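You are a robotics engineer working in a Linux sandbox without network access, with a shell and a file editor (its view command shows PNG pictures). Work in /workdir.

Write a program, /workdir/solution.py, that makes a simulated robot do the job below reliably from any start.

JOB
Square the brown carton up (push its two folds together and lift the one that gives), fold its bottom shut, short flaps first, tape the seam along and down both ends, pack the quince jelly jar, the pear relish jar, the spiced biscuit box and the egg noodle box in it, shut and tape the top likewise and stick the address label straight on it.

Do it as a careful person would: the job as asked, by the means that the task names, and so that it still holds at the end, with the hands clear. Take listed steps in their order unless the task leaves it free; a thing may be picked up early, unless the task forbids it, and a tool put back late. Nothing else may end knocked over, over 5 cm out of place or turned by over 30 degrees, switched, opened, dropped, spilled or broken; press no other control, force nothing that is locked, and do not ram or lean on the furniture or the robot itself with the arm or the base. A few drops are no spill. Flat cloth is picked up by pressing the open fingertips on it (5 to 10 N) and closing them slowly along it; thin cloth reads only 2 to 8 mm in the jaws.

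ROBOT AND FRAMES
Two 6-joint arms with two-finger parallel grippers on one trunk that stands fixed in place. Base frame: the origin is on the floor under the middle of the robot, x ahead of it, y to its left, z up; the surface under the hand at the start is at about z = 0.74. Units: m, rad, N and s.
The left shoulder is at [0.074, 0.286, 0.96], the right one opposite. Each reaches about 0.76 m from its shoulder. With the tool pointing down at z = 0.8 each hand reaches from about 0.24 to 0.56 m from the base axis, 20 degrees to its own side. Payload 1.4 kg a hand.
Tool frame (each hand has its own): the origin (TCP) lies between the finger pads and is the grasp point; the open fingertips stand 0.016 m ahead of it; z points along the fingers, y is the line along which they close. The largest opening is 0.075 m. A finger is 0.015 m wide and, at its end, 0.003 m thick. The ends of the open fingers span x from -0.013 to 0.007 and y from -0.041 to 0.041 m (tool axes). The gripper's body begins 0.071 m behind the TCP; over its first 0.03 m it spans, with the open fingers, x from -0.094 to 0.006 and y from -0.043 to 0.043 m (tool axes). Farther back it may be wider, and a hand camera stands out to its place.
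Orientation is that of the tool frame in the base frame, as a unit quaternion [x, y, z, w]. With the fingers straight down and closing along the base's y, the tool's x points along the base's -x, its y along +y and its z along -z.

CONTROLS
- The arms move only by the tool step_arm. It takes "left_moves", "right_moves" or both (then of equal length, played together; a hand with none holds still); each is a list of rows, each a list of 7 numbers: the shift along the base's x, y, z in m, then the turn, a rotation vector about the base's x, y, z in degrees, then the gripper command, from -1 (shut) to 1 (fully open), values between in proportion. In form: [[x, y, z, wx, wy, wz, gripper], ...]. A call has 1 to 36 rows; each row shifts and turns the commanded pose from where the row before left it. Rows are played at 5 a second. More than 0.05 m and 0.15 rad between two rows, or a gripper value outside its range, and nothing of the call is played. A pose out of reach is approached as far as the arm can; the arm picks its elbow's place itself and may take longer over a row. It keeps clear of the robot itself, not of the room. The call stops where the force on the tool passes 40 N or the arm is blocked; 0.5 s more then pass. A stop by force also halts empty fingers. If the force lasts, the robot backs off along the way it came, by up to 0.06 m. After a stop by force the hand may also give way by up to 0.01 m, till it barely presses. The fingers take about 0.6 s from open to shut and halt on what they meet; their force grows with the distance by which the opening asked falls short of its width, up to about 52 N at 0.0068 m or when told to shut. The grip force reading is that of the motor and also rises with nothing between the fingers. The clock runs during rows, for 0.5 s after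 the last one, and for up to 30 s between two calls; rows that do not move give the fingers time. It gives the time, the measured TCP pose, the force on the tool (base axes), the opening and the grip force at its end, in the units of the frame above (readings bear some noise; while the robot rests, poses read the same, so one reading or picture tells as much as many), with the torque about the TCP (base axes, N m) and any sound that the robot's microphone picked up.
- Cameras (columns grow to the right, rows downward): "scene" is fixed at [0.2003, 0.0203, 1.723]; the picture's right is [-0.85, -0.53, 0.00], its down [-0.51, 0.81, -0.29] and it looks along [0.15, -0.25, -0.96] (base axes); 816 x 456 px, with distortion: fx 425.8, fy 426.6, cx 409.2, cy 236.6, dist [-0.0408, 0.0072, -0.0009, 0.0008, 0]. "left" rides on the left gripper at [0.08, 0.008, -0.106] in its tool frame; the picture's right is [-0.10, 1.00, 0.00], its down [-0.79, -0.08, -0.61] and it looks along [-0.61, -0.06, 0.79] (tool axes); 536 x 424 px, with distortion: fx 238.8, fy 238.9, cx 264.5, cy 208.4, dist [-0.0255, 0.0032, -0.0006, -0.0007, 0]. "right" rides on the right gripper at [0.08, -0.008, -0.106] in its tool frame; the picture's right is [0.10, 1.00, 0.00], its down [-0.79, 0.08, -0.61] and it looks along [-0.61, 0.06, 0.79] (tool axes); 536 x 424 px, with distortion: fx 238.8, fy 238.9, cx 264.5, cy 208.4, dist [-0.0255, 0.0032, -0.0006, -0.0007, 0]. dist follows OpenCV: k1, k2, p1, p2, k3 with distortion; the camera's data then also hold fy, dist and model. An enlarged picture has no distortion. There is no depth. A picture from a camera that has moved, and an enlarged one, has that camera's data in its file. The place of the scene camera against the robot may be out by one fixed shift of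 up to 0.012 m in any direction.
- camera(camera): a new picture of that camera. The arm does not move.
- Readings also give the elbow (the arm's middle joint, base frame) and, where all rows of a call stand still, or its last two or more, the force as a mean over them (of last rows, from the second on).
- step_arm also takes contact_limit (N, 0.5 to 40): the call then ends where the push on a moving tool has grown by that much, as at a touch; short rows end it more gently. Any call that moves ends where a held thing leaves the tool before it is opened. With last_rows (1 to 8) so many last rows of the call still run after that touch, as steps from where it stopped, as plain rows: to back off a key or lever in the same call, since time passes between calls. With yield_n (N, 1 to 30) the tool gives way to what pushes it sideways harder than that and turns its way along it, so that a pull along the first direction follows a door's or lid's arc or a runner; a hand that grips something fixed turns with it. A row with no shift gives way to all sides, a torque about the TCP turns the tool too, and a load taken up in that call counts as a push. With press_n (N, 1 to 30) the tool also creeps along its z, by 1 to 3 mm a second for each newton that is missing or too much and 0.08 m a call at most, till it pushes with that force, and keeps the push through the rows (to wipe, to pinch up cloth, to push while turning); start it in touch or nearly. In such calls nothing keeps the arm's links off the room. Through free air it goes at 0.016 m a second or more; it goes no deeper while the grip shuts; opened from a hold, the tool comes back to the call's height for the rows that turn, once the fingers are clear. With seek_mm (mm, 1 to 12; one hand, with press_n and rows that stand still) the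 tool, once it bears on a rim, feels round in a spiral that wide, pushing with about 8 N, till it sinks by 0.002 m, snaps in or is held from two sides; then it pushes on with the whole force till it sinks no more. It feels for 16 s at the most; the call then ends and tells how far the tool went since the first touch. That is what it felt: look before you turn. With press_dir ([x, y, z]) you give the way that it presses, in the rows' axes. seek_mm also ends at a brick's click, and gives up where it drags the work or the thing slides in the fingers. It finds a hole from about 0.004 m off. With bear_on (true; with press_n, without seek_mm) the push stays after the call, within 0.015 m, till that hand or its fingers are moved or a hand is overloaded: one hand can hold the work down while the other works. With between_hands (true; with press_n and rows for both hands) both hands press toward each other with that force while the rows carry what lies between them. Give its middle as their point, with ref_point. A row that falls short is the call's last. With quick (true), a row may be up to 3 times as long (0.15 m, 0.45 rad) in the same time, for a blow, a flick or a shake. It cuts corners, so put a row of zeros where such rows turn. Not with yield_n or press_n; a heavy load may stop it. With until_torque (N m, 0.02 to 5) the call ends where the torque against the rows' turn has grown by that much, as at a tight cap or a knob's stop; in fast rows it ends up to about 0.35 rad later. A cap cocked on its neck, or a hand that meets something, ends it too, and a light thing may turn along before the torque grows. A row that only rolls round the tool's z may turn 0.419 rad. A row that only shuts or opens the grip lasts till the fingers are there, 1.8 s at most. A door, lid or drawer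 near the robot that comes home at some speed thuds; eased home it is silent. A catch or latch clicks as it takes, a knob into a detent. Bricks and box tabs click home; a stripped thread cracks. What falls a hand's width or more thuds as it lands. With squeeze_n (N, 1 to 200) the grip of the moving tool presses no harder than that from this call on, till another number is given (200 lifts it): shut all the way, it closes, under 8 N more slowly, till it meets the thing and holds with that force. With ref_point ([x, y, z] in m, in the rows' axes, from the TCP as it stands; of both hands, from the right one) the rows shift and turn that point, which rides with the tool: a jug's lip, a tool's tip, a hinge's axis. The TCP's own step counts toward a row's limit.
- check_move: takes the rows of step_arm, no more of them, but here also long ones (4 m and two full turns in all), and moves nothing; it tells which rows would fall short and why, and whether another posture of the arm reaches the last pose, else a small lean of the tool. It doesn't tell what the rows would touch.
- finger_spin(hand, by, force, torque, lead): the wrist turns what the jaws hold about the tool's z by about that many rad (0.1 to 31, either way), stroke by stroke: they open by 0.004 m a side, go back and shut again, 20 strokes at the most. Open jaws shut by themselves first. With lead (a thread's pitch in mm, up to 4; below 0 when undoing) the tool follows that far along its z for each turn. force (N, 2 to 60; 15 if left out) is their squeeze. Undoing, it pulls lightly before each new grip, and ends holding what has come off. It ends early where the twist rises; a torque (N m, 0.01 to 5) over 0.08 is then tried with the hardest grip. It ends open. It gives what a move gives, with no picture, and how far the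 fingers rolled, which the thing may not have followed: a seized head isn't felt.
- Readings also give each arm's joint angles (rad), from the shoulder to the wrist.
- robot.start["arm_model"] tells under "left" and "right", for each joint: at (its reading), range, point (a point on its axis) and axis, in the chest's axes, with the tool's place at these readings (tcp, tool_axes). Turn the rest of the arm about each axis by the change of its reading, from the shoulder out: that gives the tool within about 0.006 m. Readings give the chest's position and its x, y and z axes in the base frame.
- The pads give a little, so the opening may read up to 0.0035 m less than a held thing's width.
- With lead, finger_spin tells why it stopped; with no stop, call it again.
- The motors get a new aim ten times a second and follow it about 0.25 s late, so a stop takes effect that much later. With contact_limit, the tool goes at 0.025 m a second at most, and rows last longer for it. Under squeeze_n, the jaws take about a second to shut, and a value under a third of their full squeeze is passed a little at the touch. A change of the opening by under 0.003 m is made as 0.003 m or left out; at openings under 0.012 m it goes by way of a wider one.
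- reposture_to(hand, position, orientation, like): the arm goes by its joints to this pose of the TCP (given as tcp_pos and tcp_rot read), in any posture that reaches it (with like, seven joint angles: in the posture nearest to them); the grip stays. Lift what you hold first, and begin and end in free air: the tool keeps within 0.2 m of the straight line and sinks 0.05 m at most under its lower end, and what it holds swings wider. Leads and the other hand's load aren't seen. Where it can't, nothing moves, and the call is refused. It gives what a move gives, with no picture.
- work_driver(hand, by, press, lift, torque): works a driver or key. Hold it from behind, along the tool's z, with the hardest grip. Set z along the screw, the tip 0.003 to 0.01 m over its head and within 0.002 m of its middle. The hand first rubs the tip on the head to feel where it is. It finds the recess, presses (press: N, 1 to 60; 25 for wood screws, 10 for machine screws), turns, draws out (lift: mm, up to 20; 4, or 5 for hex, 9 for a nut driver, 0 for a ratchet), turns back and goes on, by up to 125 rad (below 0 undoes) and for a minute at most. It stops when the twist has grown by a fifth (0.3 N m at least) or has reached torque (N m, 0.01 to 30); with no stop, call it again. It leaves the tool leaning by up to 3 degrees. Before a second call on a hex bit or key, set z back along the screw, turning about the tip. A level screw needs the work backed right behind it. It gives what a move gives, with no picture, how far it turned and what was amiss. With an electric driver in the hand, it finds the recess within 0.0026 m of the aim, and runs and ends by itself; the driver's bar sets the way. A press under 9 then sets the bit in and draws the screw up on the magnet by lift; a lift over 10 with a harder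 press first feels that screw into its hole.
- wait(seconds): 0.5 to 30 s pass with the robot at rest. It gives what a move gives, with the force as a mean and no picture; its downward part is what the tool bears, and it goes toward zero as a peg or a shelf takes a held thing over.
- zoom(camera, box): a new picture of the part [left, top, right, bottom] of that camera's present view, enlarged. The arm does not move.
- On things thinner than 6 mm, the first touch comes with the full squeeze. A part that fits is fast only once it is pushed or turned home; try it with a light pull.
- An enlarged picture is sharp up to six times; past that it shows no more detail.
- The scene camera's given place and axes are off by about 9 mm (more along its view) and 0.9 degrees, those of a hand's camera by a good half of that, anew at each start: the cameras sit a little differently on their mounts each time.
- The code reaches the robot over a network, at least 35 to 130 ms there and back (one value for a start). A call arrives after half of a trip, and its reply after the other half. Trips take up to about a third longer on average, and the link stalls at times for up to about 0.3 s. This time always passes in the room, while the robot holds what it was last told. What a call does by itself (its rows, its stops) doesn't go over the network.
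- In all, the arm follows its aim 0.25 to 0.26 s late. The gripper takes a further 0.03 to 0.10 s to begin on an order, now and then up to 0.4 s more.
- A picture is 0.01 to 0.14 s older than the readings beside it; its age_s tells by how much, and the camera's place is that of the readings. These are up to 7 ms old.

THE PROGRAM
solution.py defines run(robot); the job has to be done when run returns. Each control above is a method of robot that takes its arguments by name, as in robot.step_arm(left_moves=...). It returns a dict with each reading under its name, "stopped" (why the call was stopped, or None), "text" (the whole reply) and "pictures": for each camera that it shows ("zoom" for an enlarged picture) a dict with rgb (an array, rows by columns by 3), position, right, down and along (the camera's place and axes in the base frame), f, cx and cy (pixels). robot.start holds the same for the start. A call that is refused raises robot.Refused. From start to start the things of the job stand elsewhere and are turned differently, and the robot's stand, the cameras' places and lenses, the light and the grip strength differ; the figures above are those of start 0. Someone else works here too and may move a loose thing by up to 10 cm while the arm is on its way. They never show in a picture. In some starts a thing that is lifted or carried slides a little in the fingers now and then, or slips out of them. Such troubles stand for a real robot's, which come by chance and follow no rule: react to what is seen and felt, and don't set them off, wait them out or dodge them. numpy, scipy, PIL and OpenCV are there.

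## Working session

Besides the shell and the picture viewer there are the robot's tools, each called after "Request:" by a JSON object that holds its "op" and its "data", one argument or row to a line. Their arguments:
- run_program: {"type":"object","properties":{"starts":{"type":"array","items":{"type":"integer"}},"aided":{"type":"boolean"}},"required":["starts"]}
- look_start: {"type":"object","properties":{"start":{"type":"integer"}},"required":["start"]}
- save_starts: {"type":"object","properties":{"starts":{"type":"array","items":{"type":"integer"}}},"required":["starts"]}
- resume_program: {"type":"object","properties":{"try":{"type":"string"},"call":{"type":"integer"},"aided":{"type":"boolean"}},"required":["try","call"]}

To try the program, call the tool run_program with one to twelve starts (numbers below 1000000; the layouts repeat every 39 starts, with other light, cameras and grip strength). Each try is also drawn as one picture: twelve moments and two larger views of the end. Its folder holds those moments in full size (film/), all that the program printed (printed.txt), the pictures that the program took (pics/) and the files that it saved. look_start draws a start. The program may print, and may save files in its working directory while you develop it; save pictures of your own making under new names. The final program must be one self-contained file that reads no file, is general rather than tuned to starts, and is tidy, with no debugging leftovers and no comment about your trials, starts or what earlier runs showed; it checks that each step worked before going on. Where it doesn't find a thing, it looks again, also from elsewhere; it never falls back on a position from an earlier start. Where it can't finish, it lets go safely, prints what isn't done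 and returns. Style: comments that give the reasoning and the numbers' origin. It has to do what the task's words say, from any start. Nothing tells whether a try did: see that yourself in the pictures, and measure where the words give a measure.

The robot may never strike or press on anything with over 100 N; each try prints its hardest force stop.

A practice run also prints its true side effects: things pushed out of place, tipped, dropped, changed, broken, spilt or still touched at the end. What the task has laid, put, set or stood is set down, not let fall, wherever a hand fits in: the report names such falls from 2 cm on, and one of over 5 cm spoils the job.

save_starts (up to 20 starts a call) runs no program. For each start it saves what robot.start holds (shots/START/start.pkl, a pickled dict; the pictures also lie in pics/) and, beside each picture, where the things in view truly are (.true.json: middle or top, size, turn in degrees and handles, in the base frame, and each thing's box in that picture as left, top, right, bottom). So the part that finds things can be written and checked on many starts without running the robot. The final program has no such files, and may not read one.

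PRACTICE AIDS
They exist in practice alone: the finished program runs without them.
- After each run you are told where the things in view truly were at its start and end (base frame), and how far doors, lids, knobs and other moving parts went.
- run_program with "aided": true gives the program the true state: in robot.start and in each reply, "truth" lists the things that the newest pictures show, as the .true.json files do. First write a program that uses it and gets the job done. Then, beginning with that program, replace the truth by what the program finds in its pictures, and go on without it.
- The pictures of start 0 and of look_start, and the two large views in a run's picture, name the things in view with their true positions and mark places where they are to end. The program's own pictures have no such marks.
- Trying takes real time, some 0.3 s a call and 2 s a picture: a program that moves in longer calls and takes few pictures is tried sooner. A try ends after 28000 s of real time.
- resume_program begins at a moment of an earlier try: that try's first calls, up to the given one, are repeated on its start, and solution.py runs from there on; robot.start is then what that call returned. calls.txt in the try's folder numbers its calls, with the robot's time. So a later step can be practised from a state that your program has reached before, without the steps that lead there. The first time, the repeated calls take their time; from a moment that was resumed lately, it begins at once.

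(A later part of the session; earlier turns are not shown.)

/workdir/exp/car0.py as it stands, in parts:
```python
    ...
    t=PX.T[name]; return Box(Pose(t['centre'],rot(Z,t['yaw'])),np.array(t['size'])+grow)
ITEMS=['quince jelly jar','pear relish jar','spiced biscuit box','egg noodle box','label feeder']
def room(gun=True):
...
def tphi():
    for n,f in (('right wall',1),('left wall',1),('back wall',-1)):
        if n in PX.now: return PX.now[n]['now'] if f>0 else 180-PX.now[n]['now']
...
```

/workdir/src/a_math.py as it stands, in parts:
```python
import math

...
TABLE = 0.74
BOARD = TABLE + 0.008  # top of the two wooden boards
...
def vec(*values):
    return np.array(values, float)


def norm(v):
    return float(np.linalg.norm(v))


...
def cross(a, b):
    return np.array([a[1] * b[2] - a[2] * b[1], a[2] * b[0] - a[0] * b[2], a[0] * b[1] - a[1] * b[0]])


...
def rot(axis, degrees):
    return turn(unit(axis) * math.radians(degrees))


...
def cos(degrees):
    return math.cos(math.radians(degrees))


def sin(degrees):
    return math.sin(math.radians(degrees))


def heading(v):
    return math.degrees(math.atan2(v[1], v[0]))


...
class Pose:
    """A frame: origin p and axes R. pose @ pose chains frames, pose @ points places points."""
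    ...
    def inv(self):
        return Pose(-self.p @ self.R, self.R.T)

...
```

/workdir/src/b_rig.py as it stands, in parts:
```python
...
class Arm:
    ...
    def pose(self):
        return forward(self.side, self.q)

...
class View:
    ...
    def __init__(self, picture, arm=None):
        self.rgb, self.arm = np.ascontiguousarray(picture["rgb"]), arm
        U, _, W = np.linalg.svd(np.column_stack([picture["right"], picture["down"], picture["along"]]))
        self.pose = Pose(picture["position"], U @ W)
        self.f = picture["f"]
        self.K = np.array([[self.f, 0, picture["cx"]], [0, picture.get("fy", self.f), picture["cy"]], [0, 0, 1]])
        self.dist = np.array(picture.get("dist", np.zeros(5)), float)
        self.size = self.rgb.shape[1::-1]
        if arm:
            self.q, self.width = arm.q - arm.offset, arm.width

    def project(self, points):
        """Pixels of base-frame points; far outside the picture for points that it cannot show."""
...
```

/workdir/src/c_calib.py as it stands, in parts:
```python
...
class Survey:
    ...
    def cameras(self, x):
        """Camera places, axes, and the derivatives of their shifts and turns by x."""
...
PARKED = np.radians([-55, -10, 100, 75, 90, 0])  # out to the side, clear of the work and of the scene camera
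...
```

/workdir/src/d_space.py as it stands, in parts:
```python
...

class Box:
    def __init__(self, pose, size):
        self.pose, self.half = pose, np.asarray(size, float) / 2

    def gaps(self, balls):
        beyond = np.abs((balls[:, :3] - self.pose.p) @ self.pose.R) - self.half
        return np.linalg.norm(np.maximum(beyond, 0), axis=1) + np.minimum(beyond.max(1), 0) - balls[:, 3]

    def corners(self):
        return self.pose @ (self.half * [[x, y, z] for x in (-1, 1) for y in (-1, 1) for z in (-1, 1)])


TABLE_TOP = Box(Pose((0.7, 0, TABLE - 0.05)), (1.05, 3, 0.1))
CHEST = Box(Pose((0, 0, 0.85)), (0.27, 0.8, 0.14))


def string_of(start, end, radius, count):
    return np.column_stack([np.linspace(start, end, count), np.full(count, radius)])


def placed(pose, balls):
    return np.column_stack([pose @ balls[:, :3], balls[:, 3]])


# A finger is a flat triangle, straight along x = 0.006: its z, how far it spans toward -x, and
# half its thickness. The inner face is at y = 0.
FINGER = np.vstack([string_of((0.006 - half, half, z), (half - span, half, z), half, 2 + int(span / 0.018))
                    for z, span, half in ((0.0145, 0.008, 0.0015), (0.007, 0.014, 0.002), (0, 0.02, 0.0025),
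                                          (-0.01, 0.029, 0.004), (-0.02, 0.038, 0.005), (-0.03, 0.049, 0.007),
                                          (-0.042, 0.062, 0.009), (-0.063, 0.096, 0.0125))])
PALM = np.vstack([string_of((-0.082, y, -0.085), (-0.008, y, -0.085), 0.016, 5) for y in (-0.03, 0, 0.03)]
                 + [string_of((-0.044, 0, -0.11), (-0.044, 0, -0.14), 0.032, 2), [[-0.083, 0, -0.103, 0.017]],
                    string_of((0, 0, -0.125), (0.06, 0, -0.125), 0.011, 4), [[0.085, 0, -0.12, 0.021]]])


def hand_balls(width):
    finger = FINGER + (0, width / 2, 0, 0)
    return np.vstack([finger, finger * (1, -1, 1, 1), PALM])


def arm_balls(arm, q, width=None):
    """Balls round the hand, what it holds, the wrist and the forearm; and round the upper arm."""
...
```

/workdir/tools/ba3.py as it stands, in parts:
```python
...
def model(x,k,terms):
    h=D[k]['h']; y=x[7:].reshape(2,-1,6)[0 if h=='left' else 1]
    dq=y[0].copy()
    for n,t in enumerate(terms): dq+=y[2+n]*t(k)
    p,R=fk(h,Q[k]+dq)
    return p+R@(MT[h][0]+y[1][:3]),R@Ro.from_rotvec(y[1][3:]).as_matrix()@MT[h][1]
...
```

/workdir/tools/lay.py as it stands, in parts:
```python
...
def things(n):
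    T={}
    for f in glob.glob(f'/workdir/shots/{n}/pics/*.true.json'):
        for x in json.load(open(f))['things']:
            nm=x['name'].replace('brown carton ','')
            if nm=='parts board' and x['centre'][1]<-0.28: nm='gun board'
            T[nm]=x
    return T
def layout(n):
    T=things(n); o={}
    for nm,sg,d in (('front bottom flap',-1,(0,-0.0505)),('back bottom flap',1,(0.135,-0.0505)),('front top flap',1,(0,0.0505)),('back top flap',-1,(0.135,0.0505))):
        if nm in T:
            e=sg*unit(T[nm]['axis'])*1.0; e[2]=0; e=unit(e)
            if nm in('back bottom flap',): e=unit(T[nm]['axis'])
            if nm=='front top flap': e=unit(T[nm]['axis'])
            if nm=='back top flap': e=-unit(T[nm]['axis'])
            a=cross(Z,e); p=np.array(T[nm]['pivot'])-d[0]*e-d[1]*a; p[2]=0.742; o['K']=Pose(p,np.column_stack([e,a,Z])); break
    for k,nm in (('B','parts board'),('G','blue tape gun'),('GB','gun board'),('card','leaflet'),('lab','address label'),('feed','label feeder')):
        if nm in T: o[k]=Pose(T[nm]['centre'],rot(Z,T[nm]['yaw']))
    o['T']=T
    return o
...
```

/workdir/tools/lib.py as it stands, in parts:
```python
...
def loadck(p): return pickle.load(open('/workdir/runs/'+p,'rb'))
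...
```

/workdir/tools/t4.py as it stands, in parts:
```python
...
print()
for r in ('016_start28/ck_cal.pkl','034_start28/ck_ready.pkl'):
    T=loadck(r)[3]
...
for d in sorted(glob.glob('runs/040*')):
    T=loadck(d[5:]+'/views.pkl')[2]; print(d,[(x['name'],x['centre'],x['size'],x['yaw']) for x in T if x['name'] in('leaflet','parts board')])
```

View /workdir/view/m.png

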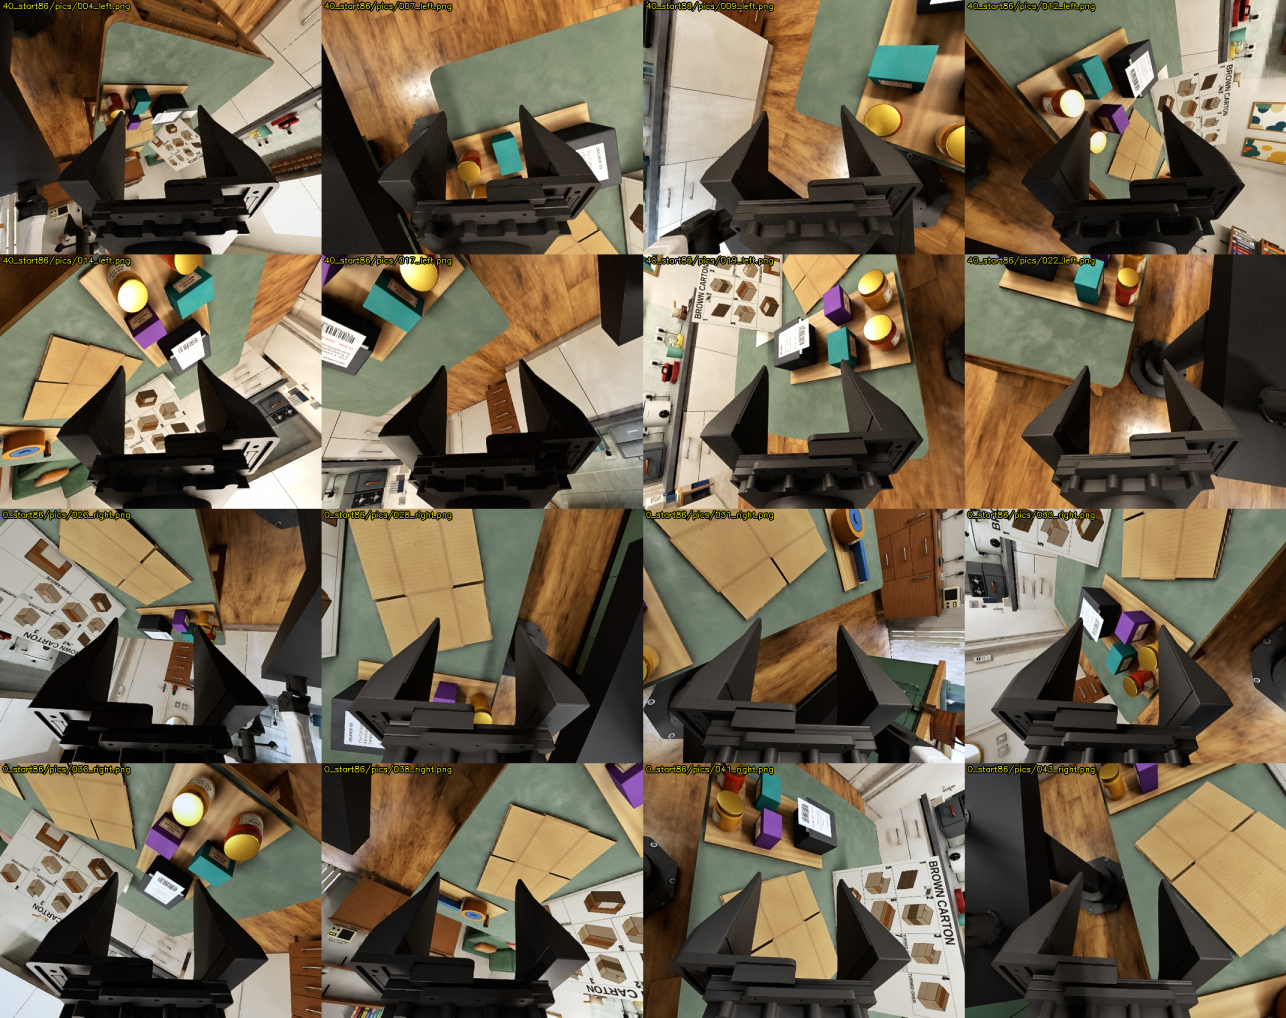

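View /workdir/view/a.png

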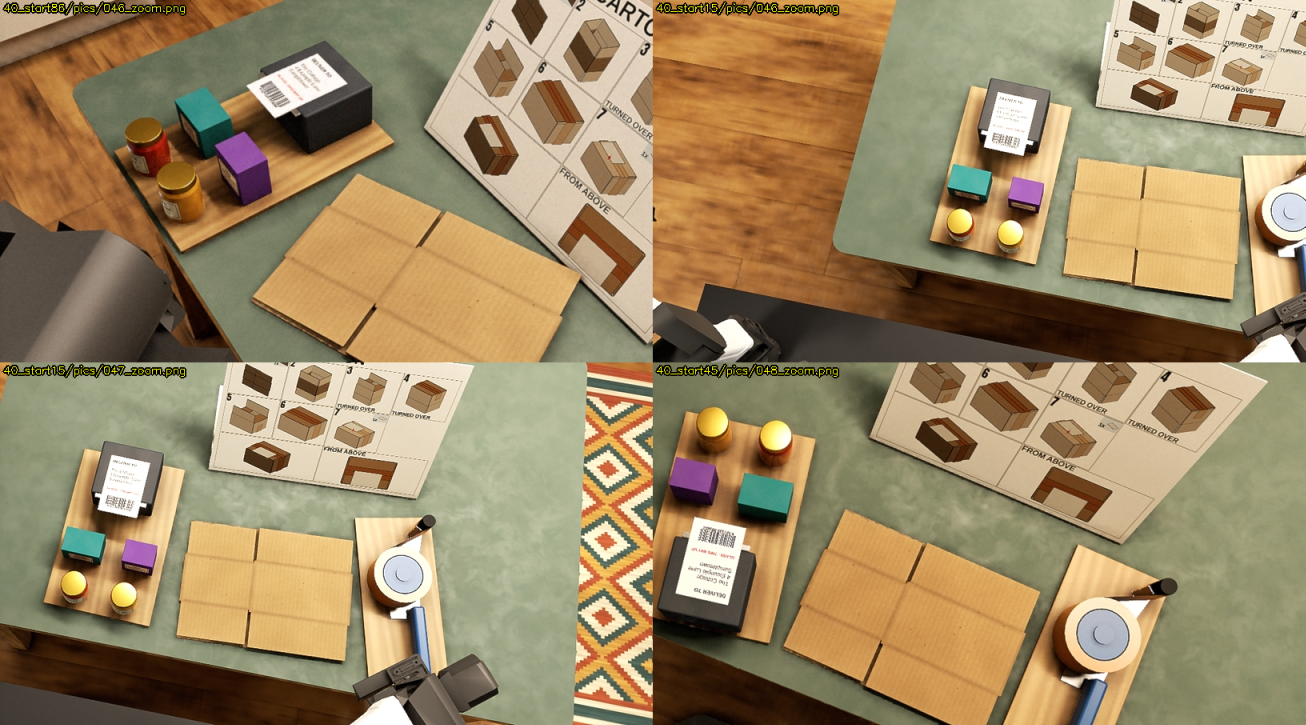

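```bash
cd /workdir; python3 - <<'E'
s=open('src/d_space.py').read()
a=s.index('class Box:'); b=s.index('TABLE_TOP =')
s=s[:a]+'''class Box:
    """A block, as an obstacle and as a part of what the cameras look for; paint is its colour."""

    def __init__(self, pose, size, paint=None):
        self.pose, self.half, self.paint = pose, np.asarray(size, float) / 2, paint

    def beyond(self, points):
        return np.abs(points) - self.half

    def gaps(self, balls):
        beyond = self.beyond((balls[:, :3] - self.pose.p) @ self.pose.R)
        return np.linalg.norm(np.maximum(beyond, 0), axis=1) + np.minimum(beyond.max(1), 0) - balls[:, 3]

    def corners(self):
        return self.pose @ (self.half * [[x, y, z] for x in (-1, 1) for y in (-1, 1) for z in (-1, 1)])

    def edges(self, eye, spacing):
        """Points on the edges, as shares of the half sizes, and the edges' directions."""
        points, along = [], []
        for k in range(3):
            count = int(2 * self.half[k] / spacing)
            for a, b in ((1, 1), (1, -1), (-1, 1), (-1, -1)):
                points += [np.roll([(2 * i + 1) / count - 1, a, b], k) for i in range(count)]
                along += [self.pose.R[:, k]] * count
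        return np.array(points), np.array(along)

    def spans(self, eye, rays):
        """Where rays enter and leave each pair of faces, and the normals where they enter."""
        sign = np.copysign(1, rays)
        normals = -sign[:, :, None] * np.eye(3)
        return (-sign * self.half - eye) / (rays + 1e-12), (sign * self.half - eye) / (rays + 1e-12), normals

    def cast(self, eye, rays):
        """How far unit rays go till they meet it (9 m if they do not), and its normal there."""
        enter, leave, normals = self.spans(self.pose.inv() @ eye, rays @ self.pose.R)
        depth = enter.max(1)
        return (np.where((depth < leave.min(1)) & (depth > 0), depth, 9),
                normals[np.arange(len(rays)), enter.argmax(1)] @ self.pose.R.T)


class Can(Box):
    """A cylinder about its z axis."""

    def __init__(self, pose, radius, height, paint=None):
        super().__init__(pose, (2 * radius, 2 * radius, height), paint)

    def beyond(self, points):
        return np.column_stack([np.hypot(points[:, 0], points[:, 1]), np.abs(points[:, 2])]) - self.half[1:]

    def edges(self, eye, spacing):
        eye = self.pose.inv() @ eye
        graze = math.acos(min(1, self.half[0] / math.hypot(eye[0], eye[1])))
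        count = int(2 * self.half[2] / spacing)
        rims = [(a, z, 0) for z in (-1, 1) for a in np.arange(0, 2 * math.pi, spacing / self.half[0])]
        sides = [(math.atan2(eye[1], eye[0]) + a, (2 * i + 1) / count - 1, 1)
                 for a in (-graze, graze) for i in range(count)]
        angle, z, upright = np.array(rims + sides).T
        along = np.column_stack([-np.sin(angle) * (1 - upright), np.cos(angle) * (1 - upright), upright])
        return np.column_stack([np.cos(angle), np.sin(angle), z]), along @ self.pose.R.T

    def spans(self, eye, rays):
        enter, leave, normals = super().spans(eye, rays)
        flat = (rays[:, :2] ** 2).sum(1) + 1e-12
        middle = -rays[:, :2] @ eye[:2] / flat
        square = middle ** 2 - (eye[:2] @ eye[:2] - self.half[0] ** 2) / flat
        half = np.copysign(np.sqrt(np.abs(square)), square)
        enter[:, :2], leave[:, :2] = (middle - half)[:, None], (middle + half)[:, None]
        normals[:, 0] = (eye + enter[:, :1] * rays) * (1, 1, 0) / self.half[0]
        return enter, leave, normals


'''+s[b:]
open('src/d_space.py','w').write(s)
s=open('src/b_rig.py').read()
s=s.replace('''        self.size = self.rgb.shape[1::-1]
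''','''        self.size = self.rgb.shape[1::-1]
        self.blockers = np.zeros((0, 4))  # balls round the arms, which may hide things
''')
open('src/b_rig.py','w').write(s)
E
cat > src/e_sight.py <<'E'


# ---------------------------------------------------------------- seeing
# Every thing has a model of boxes and cans. It is first sought by its colour in a map of the
# table, and its edges are then fitted to those in the pictures of any or all of the cameras.

def tints(rgb):
    """ln(red / green), ln(blue / green) and ln(green); shade changes little but the last."""
    red, green, blue = np.moveaxis(np.log(rgb.astype(np.float32) + 8), -1, 0)
    return np.stack([red - green, blue - green, green], -1)


# Ranges of the three tints, wide enough for sun, shade and the cameras' colour casts.
PAINTS = {
    "table": ((-0.3, 0.07), (-0.45, -0.07), (3.2, 5.6)),
    "tan": ((0.09, 0.75), (-0.95, -0.2), (3.0, 9)),
    "jar": ((0.05, 9), (-9, -0.72), (2.5, 9)),
    "red": ((0.85, 9), (-9, 0.1), (0, 9)),
    "lid": ((-0.04, 0.6), (-9, 0.04), (3.5, 9)),
    "teal": ((-9, -0.35), (-0.2, 0.2), (2.9, 9)),
    "purple": ((0.2, 9), (0.3, 9), (0, 9)),
    "blue": ((-1.2, -0.02), (0.08, 9), (2.9, 9)),
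    "orange": ((0.04, 1.2), (-9, -0.12), (3.0, 9)),
    "white": ((-0.1, 0.16), (-0.24, 0.15), (4.85, 9)),
    "black": ((-0.2, 0.3), (-0.3, 0.3), (0, 4.65)),
}


def painted(colours, paint):
    """How surely (0 to 1) tints are of a paint."""
    low, high = np.array(PAINTS[paint], np.float32).T
    inside = np.minimum(colours - low, high - colours) / np.float32([0.05, 0.08, 0.3])
    return np.clip(0.5 + inside, 0, 1).prod(-1)


def colours_at(view, pixels):
    return tints(cv2.remap(view.rgb, pixels.astype(np.float32), None, cv2.INTER_LINEAR, borderMode=cv2.BORDER_REPLICATE))


def visible(view, points, others=()):
    """Which points are in the picture and hidden neither by an arm nor by the shapes others."""
    pixels = view.project(points)
    shown = ((pixels > 2) & (pixels < np.subtract(view.size, 3))).all(1)
    away = points[shown] - view.pose.p
    depth = np.linalg.norm(away, axis=1)
    rays = away / depth[:, None]
    to_balls = view.blockers[:, :3] - view.pose.p
    along = rays @ to_balls.T
    free = ~((along > 0) & (along < depth[:, None])
             & ((to_balls ** 2).sum(1) - along ** 2 < view.blockers[:, 3] ** 2)).any(1)
    for shape in others:
        free &= shape.cast(view.pose.p, rays)[0] > depth - 0.006
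    shown[shown] = free & (rays @ view.pose.R[:, 2] > 0.3)
    return shown


CELL = 0.005
MAP = np.stack(np.meshgrid(np.arange(0.15, 1.0, CELL), np.arange(-0.95, 0.55, CELL), indexing="ij"), -1)


def colour_map(views, paints, height):
    """For each cell of the map, at a height, the share of the views that show one of the paints."""
    points = np.dstack([MAP, np.full(MAP.shape[:2], height)])
    total, count = np.zeros(MAP.shape[:2]), np.full(MAP.shape[:2], 0.3)
    for view in views:
        shown = visible(view, points[::2, ::2].reshape(-1, 3)).reshape(points[::2, ::2].shape[:2])
        shown = np.kron(shown, np.ones((2, 2)))[:len(MAP), :MAP.shape[1]] * (1 if view.arm else 2)
        colours = colours_at(view, view.project(points))
        total += shown * np.max([painted(colours, paint) for paint in paints], 0)
        count += shown
    return (total / count).astype(np.float32)


def patches(shares, size, yaws, near=None, reach=9, count=3):
    """The (x, y, yaw) at which a rectangle best covers a patch of a map and nothing around it."""
    cells = np.arange(-int(norm(size) / 2 / CELL) - 5, int(norm(size) / 2 / CELL) + 6) * CELL
    grid = np.stack(np.meshgrid(cells, cells, indexing="ij"), -1)
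    scores = []
    for yaw in yaws:
        beyond = (np.abs(grid @ rot(Z, yaw)[:2, :2]) - np.divide(size, 2)).max(-1)
        inside, ring = beyond < 0, (beyond > 0.004) & (beyond < 0.022)
        scores.append(cv2.filter2D(shares, -1, inside / inside.sum() - 0.7 * ring / ring.sum()))
    scores, found = np.array(scores), []
    if near is not None:
        scores[:, np.linalg.norm(MAP - near[:2], axis=-1) > reach] = -9
    for _ in range(count):
        k, i, j = np.unravel_index(scores.argmax(), scores.shape)
        if scores[k, i, j] > 0.15:
            found.append(vec(*MAP[i, j], yaws[k]))
        scores[:, np.linalg.norm(MAP - MAP[i, j], axis=-1) < min(0.04, 0.8 * min(size))] = -9
    return found


class Outline:
    """The edges of a model that one view can show, and the picture's edges across each of them."""

    STEP = 0.0005

    def __init__(self, view, shapes, others, spacing):
        self.view, eye = view, view.pose.p
        edges = [shape.edges(eye, spacing) for shape in shapes]
        self.shares = [shares for shares, _ in edges]
        points, along = self.place(shapes), np.vstack([along for _, along in edges])
        depth = np.linalg.norm(points - eye, axis=1)
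        side = np.cross((points - eye) / depth[:, None], along)
        length = np.linalg.norm(side, axis=1)
        side /= length[:, None] + 1e-9
        # A ray on either side of an edge tells if it is an outline, a crease, or hidden.
        hits = []
        for sign in (-1, 1):
            rays = (points + 0.0005 * sign * side - eye) / depth[:, None]
            depths, normals = map(np.array, zip(*(shape.cast(eye, rays) for shape in shapes)))
            first, each = depths.argmin(0), np.arange(len(rays))
            hits.append((depths[first, each] - depth, normals[first, each], first))
        (gap_a, normal_a, part_a), (gap_b, normal_b, part_b) = hits
        paints = np.array([shape.paint or "" for shape in shapes])
        smooth = ((np.maximum(gap_a, gap_b) < 0.007) & ((normal_a * normal_b).sum(1) > 0.9)
                  & (paints[part_a] == paints[part_b]))
        paints = paints[np.where(gap_a < gap_b, part_a, part_b)]
        self.kept = ((np.abs(np.minimum(gap_a, gap_b)) < 0.007) & ~smooth & (length > 0.25) & (paints != "")
                     & visible(view, points, others))
        rim = np.maximum(gap_a, gap_b) > 1
        self.side = (side * np.where(gap_a < gap_b, 1, -1)[:, None])[self.kept]
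        self.points, self.along, self.paints, self.rim = (a[self.kept] for a in (points, along, paints, rim))
        self.weights = np.where(rim, 1, 0.5)[self.kept] * length[self.kept]
        self.pixel = float(np.median(depth)) / view.f

    def place(self, shapes):
        return np.vstack([shape.pose @ (shares * shape.half) for shape, shares in zip(shapes, self.shares)])

    def profiles(self, reach, blur):
        """For each point, how well an edge of the picture fits at each offset across the outline."""
        view, count = self.view, round(reach / self.STEP)
        pixels = view.project(self.points)
        across = (view.project(self.points + self.STEP * self.side) - pixels)[:, None] * np.arange(-count, count + 1)[:, None]
        colours = np.mean([colours_at(view, view.project(self.points + slide * self.along)[:, None] + across)
                           for slide in (-0.002, -0.0007, 0.0007, 0.002)], 0)
        half = max(1, round(self.pixel / self.STEP))
        change = np.roll(colours, half, 1) - np.roll(colours, -half, 1)
        strength = cv2.blur((change ** 2 * np.float32([3, 3, 1])).sum(-1), (half | 1, 1))
        peaks = (strength >= np.roll(strength, 1, 1)) & (strength > np.roll(strength, -1, 1))
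        peaks[:, :half + 1] = peaks[:, -half - 1:] = False
        own = np.zeros(strength.shape, np.float32)
        for paint in set(self.paints):
            own[self.paints == paint] = painted(colours[self.paints == paint], paint)
        inner, outer = np.roll(own, 2 * half + 1, 1), np.roll(own, -2 * half - 1, 1)
        fitting = peaks * strength / (strength + 0.02) * (0.15 + 0.85 * inner) * (1 - 0.35 * outer * self.rim[:, None])
        width = math.hypot(blur, 0.6 * self.pixel) / self.STEP
        bell = np.exp(-0.5 * (np.arange(-int(3 * width), int(3 * width) + 1) / width) ** 2)
        spread = fitting * 0
        for offset, height in enumerate(bell, -int(3 * width)):
            spread = np.maximum(spread, height * np.roll(fitting, offset, 1))
        return spread


class Fit:
    """The values at which model(values), a list of shapes, best fits the views' edges.

    spread is how far each value may be from the guess. quality is the share of the model's
    visible edges that were found, and doubt how far each value could still be out."""

    def __init__(self, model, guess, spread, views, others=(), spacing=0.008):
        guess, spread = np.array(guess, float), np.array(spread, float)
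        self.values, self.quality, self.doubt = guess, 0.0, spread
        chance = np.random.default_rng(0)
        for share, blur in ((1, 0.003), (0.35, 0.0016), (0.12, 0.0009)):
            shapes = model(self.values)
            self.outlines = [o for o in (Outline(view, shapes, others, spacing) for view in views) if len(o.points) > 5]
            if not self.outlines:
                return
            nudged = [model(self.values + 0.01 * step) for step in np.diag(spread)]
            slopes = np.vstack([np.transpose([((o.place(n)[o.kept] - o.points) * o.side).sum(1) / 0.01 for n in nudged])
                                for o in self.outlines])
            reach = min(0.07, 0.007 + 2.2 * share * np.linalg.norm(slopes, axis=1).max())
            profiles = np.vstack([o.profiles(reach, blur) for o in self.outlines])
            weights = np.concatenate([o.weights / math.sqrt(1 + o.pixel / 0.001) for o in self.outlines])
            length, weights = weights.sum() * spacing, weights / weights.sum()
            rows, so_far = np.arange(len(profiles)), (self.values - guess) / spread

            def found(steps):
                columns = np.rint(steps @ slopes.T / Outline.STEP).astype(int) + profiles.shape[1] // 2
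                return profiles[rows, np.clip(columns, 0, profiles.shape[1] - 1)]

            # Random search, narrowing on the best few; a slight pull keeps unseen values at the guess.
            steps = chance.normal(size=(int(2500 * share), len(guess))) * share
            steps[0] = 0
            for scale in share * 0.6 * 0.68 ** np.arange(9):
                scores = found(steps) @ weights - 0.003 * ((steps + so_far) ** 2).sum(1)
                best = steps[np.argsort(-scores)[:12]]
                jitter = chance.normal(size=(30, 12, len(guess))) * (chance.random((30, 12, len(guess))) < 0.55)
                steps = np.vstack([best, *(best + scale * jitter)])
            self.values = self.values + best[0] * spread
        support = found(best[:1])[0] * weights
        self.quality = float(support.sum())
        # Each 3 cm of edge that was found counts as one measurement good to 1.5 mm.
        knowledge = (slopes.T * support) @ slopes * length / 0.03 / 0.0015 ** 2
        self.doubt = spread * np.sqrt(np.diag(np.linalg.inv(knowledge + np.eye(len(guess)))))
E
cat >> tools/lib.py <<'E'
def overlay(o,shapes,crop=True,size=420):
    v=o.view; img=v.rgb.copy(); P=o.place(shapes)[o.kept]; u=v.project(P); lo=np.maximum(u.min(0)-25,0).astype(int); hi=np.minimum(u.max(0)+25,v.size).astype(int)
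    img=img[lo[1]:hi[1],lo[0]:hi[0]]; s=size/max(img.shape[:2]); img=cv2.resize(img,None,fx=s,fy=s,interpolation=cv2.INTER_CUBIC)
    for p,r in zip((u-lo+.5)*s-.5,o.rim): cv2.circle(img,(int(p[0]*16),int(p[1]*16)),20,(255,0,0) if r else (0,80,255),-1,cv2.LINE_AA,4)
    out=np.zeros((size,size,3),np.uint8); out[:img.shape[0],:img.shape[1]]=img[:size,:size]; return out
def sheet(tiles,cols,path='/workdir/view/m.png'):
    tiles=list(tiles); tiles+=[tiles[0]*0]*(-len(tiles)%cols)
    cv2.imwrite(path,np.vstack([np.hstack(tiles[i:i+cols]) for i in range(0,len(tiles),cols)])[...,::-1])
def calviews(d):
    views,zooms,T=loadck(d+'/views.pkl'); rig=loadck(d+'/ck_cal.pkl')[0]
    for v in views+zooms:
        v.arm=v.arm and getattr(rig,v.arm); B=[]
        for a in rig.arms: B+=arm_balls(a,v.q+a.offset if a is v.arm else PARKED+a.offset,0.075)
        B=np.vstack(B)+(0,0,0,0.004); v.blockers=B[np.linalg.norm(B[:,:3]-v.pose.p,axis=1)>B[:,3]+0.012]
    return rig,views,zooms,{x['name'].replace('brown carton ',''):x for x in T}
E
cat > tools/t6.py <<'E'
exec(open('/workdir/tools/lay.py').read().split("if __name__")[0])
tiles=[]
for d in ('040_start86','040_start15','040_start45'):
    rig,views,zooms,T=calviews(d); t=time.time()
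    for ps,h in ((['table'],TABLE),(['tan'],BOARD),(['jar','red'],0.795),(['blue'],0.798),(['white'],0.823),(['black'],0.80)):
        tiles.append(np.dstack([(255*colour_map(views,ps,h))[::-1,::-1].astype(np.uint8)]*3))
    print(time.time()-t)
sheet([t for k in range(6) for t in tiles[k::6]],3)
E
python3 tools/t6.py
```

```text
1.2559471130371094
1.1350467205047607
1.1226592063903809
```

View /workdir/view/m.png

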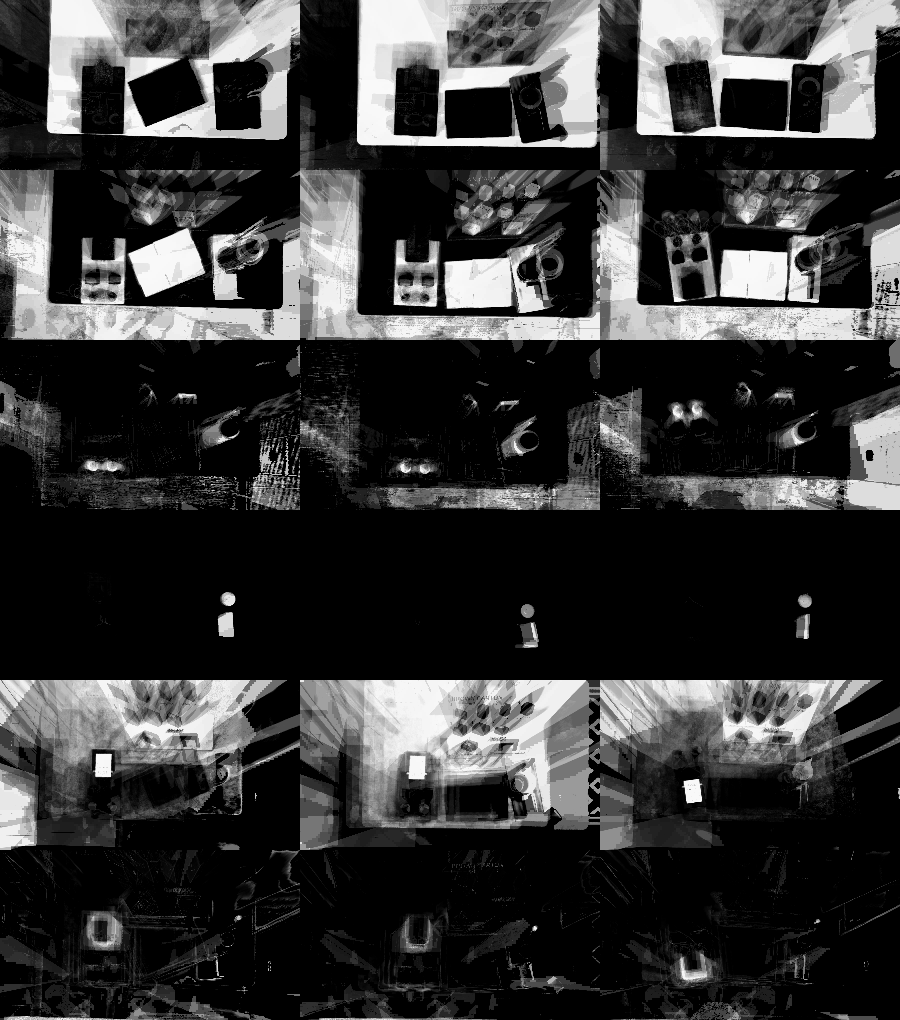

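```bash
cd /workdir; cat > src/f_things.py <<'E'


# ---------------------------------------------------------------- the things on the table
# Sizes are measured in calibrated pictures. Each thing's frame lies under its middle.

def level(x, y, yaw, z=0.0):
    return Pose((x, y, z), rot(Z, yaw))


def moved(pose, shapes):
    copies = [copy.copy(shape) for shape in shapes]
    for shape in copies:
        shape.pose = pose @ shape.pose
    return copies


def block(size, paint, x=0.0, y=0.0, z=0.0):
    return Box(Pose((x, y, z + size[2] / 2)), size, paint)


def can(radius, height, paint, x=0.0, y=0.0, z=0.0):
    return Can(Pose((x, y, z + height / 2)), radius, height, paint)


class Thing:
    """A rigid thing standing on a level. patch tells how to seek it: paints, height, size."""

    def __init__(self, name, parts, patch, floor=BOARD, period=180):
        self.name, self.parts, self.patch, self.floor, self.period = name, parts, patch, floor, period
        self.pose = None

    @property
    def shapes(self):
        return [] if self.pose is None else moved(self.pose, self.parts)

    @property
    def place(self):
        return vec(*self.pose.p[:2], heading(self.pose.R[:, 0]))

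    def model(self, values):
        return moved(level(*values, self.floor), self.parts)

    def fit(self, views, guess, others=(), spread=(0.012, 0.012, 8)):
        return Fit(self.model, guess, spread, views, others, spacing=max(0.005, max(self.patch[2]) / 30))

    def seek(self, views, others=(), near=None, reach=9):
        """Fits at the places where its colours are, the best first."""
        paints, height, size, *offset = self.patch
        yaws = np.arange(0, 180, 10) if self.period else [0]
        fits = []
        for x, y, yaw in patches(colour_map(views, paints, self.floor + height), size, yaws, near, reach):
            for turned in range(0, max(self.period, 1), 180):
                at = level(x, y, yaw + turned) @ -vec(*(offset or (0, 0)), 0)
                if all(shape.gaps(vec(*at[:2], self.floor + height, 0)[None])[0] > 0 for shape in others):
                    fits.append(self.fit(views, (*at[:2], yaw + turned), others))
        return sorted(fits, key=lambda fit: -fit.quality)

    def put(self, fit):
        self.pose = level(*fit.values, self.floor)


JAR = [can(0.0255, 0.052, "jar"), can(0.0235, 0.011, "lid", z=0.057)]
JAR_PATCH = (("jar",), 0.047, (0.045, 0.045))

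# The tape gun lies on its side; x runs along its handle toward the roller.
ROLLER = vec(0.143, -0.052, 0.029)
HUB = (0.03, 0.01)
GUN = [block((0.1185, 0.034, 0.03), "blue", -0.094, -0.0175, 0.014), can(0.0525, 0.048, "orange", *HUB, 0.005),
       can(0.036, 0.002, "blue", *HUB, 0.053), can(0.01, 0.052, "black", *ROLLER[:2], 0.003)]

# The label lies on its feeder and overhangs it toward -x.
LABEL = vec(0.114, 0.076, 0.0002)
FEEDER = [block((0.105, 0.12, 0.074), "black", 0.0325), block(LABEL, "white", z=0.0748)]

# The instruction card is a tent of two sheets, with its origin under the middle of its front edge.
CARD = [Box(Pose((0.0965 + 0.048 * side, 0, 0.1325), rot(Y, -20 * side)), (0.003, 0.42, 0.282), paint)
        for side, paint in ((-1, "card"), (1, None))]
E
sed -i 's/^import math$/import copy\nimport math/' src/a_math.py
python3 - <<'E'
s=open('/workdir/src/e_sight.py').read()
s=s.replace('''    "jar": ((0.05, 9), (-9, -0.72), (2.5, 9)),
    "red": ((0.85, 9), (-9, 0.1), (0, 9)),
''','''    "jar": ((0.05, 9), (-9, -0.72), (0, 9)),
    "red": ((0.85, 9), (-9, 0.1), (0, 9)),
    "card": ((-0.02, 0.2), (-0.28, 0.1), (4.4, 9)),
''').replace('''"white": ((-0.1, 0.16), (-0.24, 0.15), (4.85, 9))''','''"white": ((-0.08, 0.16), (-0.18, 0.15), (5.0, 9))''')
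open('/workdir/src/e_sight.py','w').write(s)
E
cat > tools/t7.py <<'E'
exec(open('/workdir/tools/lay.py').read().split("if __name__")[0])
tiles=[]
for d in sys.argv[1:]:
    rig,views,zooms,T=calviews(d); T={**things(int(d.split('start')[1])%39),**T}; V=views+zooms; done=[]
    for th,nm in ((Thing('f',FEEDER,(('white',),0.075,LABEL[:2]),period=360),'address label'),
       (Thing('b',[block((0.075,0.048,0.056),'teal')],(('teal',),0.045,(0.075,0.048))),'spiced biscuit box'),
       (Thing('n',[block((0.06,0.044,0.066),'purple')],(('purple',),0.055,(0.06,0.044))),'egg noodle box'),
       (Thing('j',JAR,(('jar','red'),0.047,(0.045,0.045)),period=0),'pear relish jar'),
       (Thing('j2',JAR,(('jar','red'),0.047,(0.045,0.045)),period=0),'quince jelly jar'),
       (Thing('g',GUN,(('blue',),0.045,(0.12,0.035),-0.094,-0.0175),period=360),'blue tape gun'),
       (Thing('c',[block((0.329,0.238,0.009),'tan')],(('tan',),0.009,(0.329,0.238)),floor=TABLE),'left wall'),
       ):
        t=time.time(); fs=th.seek(V,done); f=fs[0]; th.put(f); done+=th.shapes; x=T.get(nm,{})
        print(d[4:],th.name,f.values.round(4),x.get('centre'),x.get('yaw'),[round(g.quality,2) for g in fs],f.doubt.round(4),'%.1fs'%(time.time()-t))
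        for o in sorted(f.outlines,key=lambda o:o.pixel/len(o.points)**.5)[:2]: tiles.append(overlay(o,th.shapes,size=300))
sheet(tiles,5)
E
python3 tools/t7.py 040_start45
```

```text
start45 f [  0.4425   0.0825 188.0394] [0.454, 0.088, 0.823] 99.0 [0.67, 0.66, 0.66, 0.49, 0.48, 0.36] [0.0002 0.0002 0.2073] 5.2s
start45 b [ 0.5664  0.0465 97.2838] [0.58, 0.055, 0.776] 99.0 [0.39, 0.39, 0.15] [0.0004 0.0005 0.9176] 1.0s
start45 n [ 0.552   0.156  97.6328] [0.563, 0.163, 0.781] 99.0 [0.64, 0.64, 0.33] [0.0003 0.0003 0.8317] 1.1s
start45 j [0.6344 0.1595 0.137 ] [0.649, 0.167, 0.782] 99.0 [0.45, 0.4, 0.22] [0.0005 0.0004 7.9998] 0.9s
start45 j2 [ 0.6503  0.0628 -0.0023] [0.663, 0.072, 0.782] 99.0 [0.4, 0.22] [0.0005 0.0004 7.9998] 0.6s
start45 g [ 0.5093 -0.4803 -6.8264] [0.526, -0.477, 0.777] -3.0 [0.36, 0.36, 0.35, 0.23, 0.22, 0.19] [0.0004 0.0004 0.2685] 3.1s
start45 c [ 0.4743 -0.2218 86.7297] [0.497, -0.121, 0.748] None [0.5, 0.5, 0.35] [0.0002 0.0003 0.1   ] 1.4s
```

View /workdir/view/m.png

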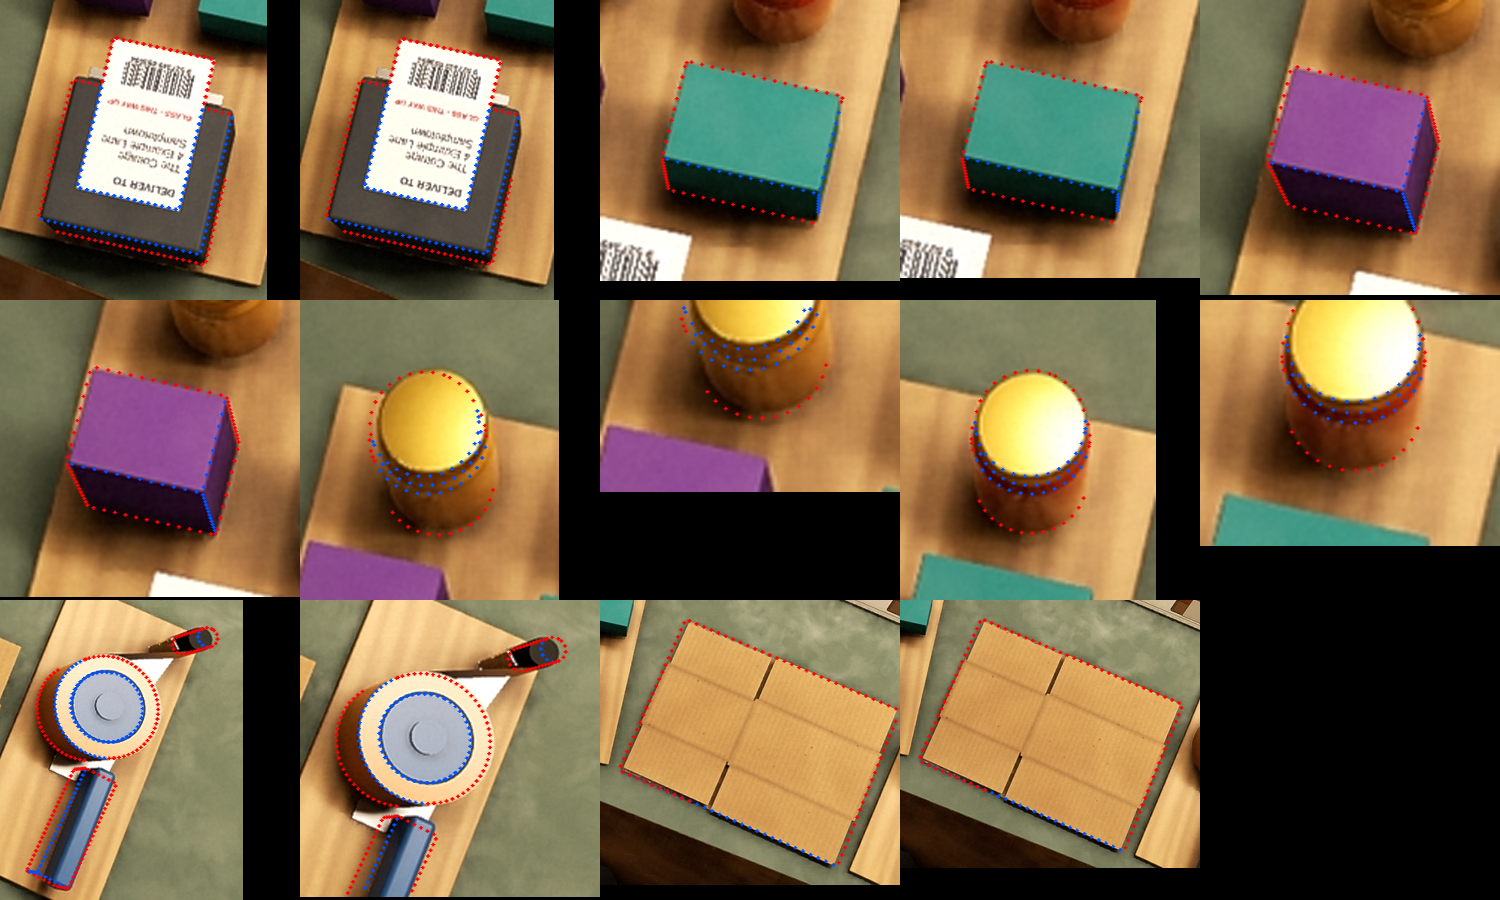

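```bash
cd /workdir; cat > tools/t8.py <<'E'
exec(open('/workdir/tools/lay.py').read().split("if __name__")[0])
PAINTS['jar']=((0.05,9),(-9,-0.62),(0,9))
def jar(v): return moved(level(v[0],v[1],0,BOARD),[can(v[2],v[3],'jar'),can(v[4],v[5],'lid',z=v[6]-v[5])])
def gun(v): return moved(level(*v[:3],BOARD),[block((v[3],v[4],v[5]),'blue',-0.1535+v[3]/2,-0.0175,0.029-v[5]/2),can(v[6],v[7]-0.005,'orange',v[8],v[9],0.005),can(v[10],0.002,'blue',v[8],v[9],v[7]),can(v[11],v[12]-0.003,'black',v[13],v[14],0.003)])
def flat(v): return moved(level(*v[:3],TABLE),[block((v[3],v[4],v[5]),'tan')])
def feed(v): return moved(level(*v[:3],BOARD),[block((v[3],v[4],v[5]),'black',v[6]),block((v[7],v[8],0.0002),'white',z=v[9])])
for d in sys.argv[1:]:
    rig,views,zooms,T=calviews(d); V=views+zooms; done=[]
    ths=[Thing('f',FEEDER,(('white',),0.075,LABEL[:2]),period=360),Thing('b',[block((0.075,0.048,0.056),'teal')],(('teal',),0.045,(0.075,0.048))),Thing('n',[block((0.06,0.044,0.066),'purple')],(('purple',),0.055,(0.06,0.044))),
       Thing('j',JAR,(('jar','red'),0.047,(0.045,0.045)),period=0),Thing('j2',JAR,(('jar','red'),0.047,(0.045,0.045)),period=0),Thing('g',GUN,(('blue',),0.045,(0.12,0.035),-0.094,-0.0175),period=360),Thing('c',[block((0.329,0.238,0.009),'tan')],(('tan',),0.009,(0.329,0.238)),floor=TABLE)]
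    for th in ths: th.put(th.seek(V,done)[0]); done+=th.shapes
    def go(tag,th,m,g,s,k):
        oth=[x for o in ths if o is not th for x in o.shapes]; f=Fit(m,g,s,V,oth,0.005); f=Fit(m,f.values,np.array(s)/2,V,oth,0.005); print(d[4:],tag,'%.2f'%f.quality,(1000*f.values[k:]).round(1))
    for j in ths[3:5]: go('jar',j,jar,[*j.place[:2],0.0255,0.05,0.0225,0.011,0.068],[.003,.003,.002,.003,.002,.002,.002],2)
    go('gun',ths[5],gun,[*ths[5].place,0.1185,0.028,0.03,0.0525,0.053,0.03,0.01,0.036,0.01,0.055,0.143,-0.052],[.003,.003,1.5]+[.002]*12,3)
    go('flat',ths[6],flat,[*ths[6].place,0.329,0.238,0.009],[.002,.002,.5,.003,.003,.002],3)
    go('feed',ths[0],feed,[*ths[0].place,0.105,0.12,0.074,0.0325,0.114,0.076,0.0748],[.002,.002,.5]+[.002]*7,3)
E
python3 tools/t8.py 040_start45 040_start70 040_start11 040_start23 | sort -k2,2 -s
```

```text
start45 feed 0.75 [106.8 118.1  73.4  31.1 114.9  77.5  73.9]
start70 feed 0.73 [106.7 118.2  70.3  29.7 115.3  78.   72.5]
start11 feed 0.63 [106.9 117.6  73.   30.6 114.6  77.3  75.1]
start23 feed 0.69 [105.6 117.7  70.6  28.6 114.   77.1  72.2]
start45 flat 0.56 [325.2 237.8   7.6]
start70 flat 0.56 [323.9 236.8   7.3]
start11 flat 0.57 [324.1 238.    8.8]
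start23 flat 0.62 [323.3 236.6   6.7]
start45 gun 0.52 [121.3  22.3  27.2  54.   50.8  30.8   9.9  35.4   9.5  53.7 142.5 -52.2]
start70 gun 0.61 [118.2  22.8  26.8  53.5  51.   32.6   9.5  35.6   9.4  54.5 140.4 -52. ]
start11 gun 0.35 [118.8  21.3  29.   51.5  52.9  29.8   9.7  36.6  10.   55.5 142.8 -52.2]
start23 gun 0.57 [122.8  26.6  29.   53.5  51.5  29.9   9.3  36.2  10.   54.  141.8 -52.1]
start45 jar 0.69 [23.6 54.5 23.1  9.  63.1]
start45 jar 0.64 [23.1 55.5 23.2  9.  63.2]
start70 jar 0.57 [24.  50.3 23.2  9.6 67.6]
start70 jar 0.57 [21.1 55.4 23.6  8.7 67.5]
start11 jar 0.61 [24.  47.2 23.   9.2 65.1]
start11 jar 0.28 [24.9 52.2 26.3 11.1 66.6]
start23 jar 0.57 [23.1 48.  23.2 10.5 67.8]
start23 jar 0.29 [23.5 51.4 27.2 10.7 65.3]
```

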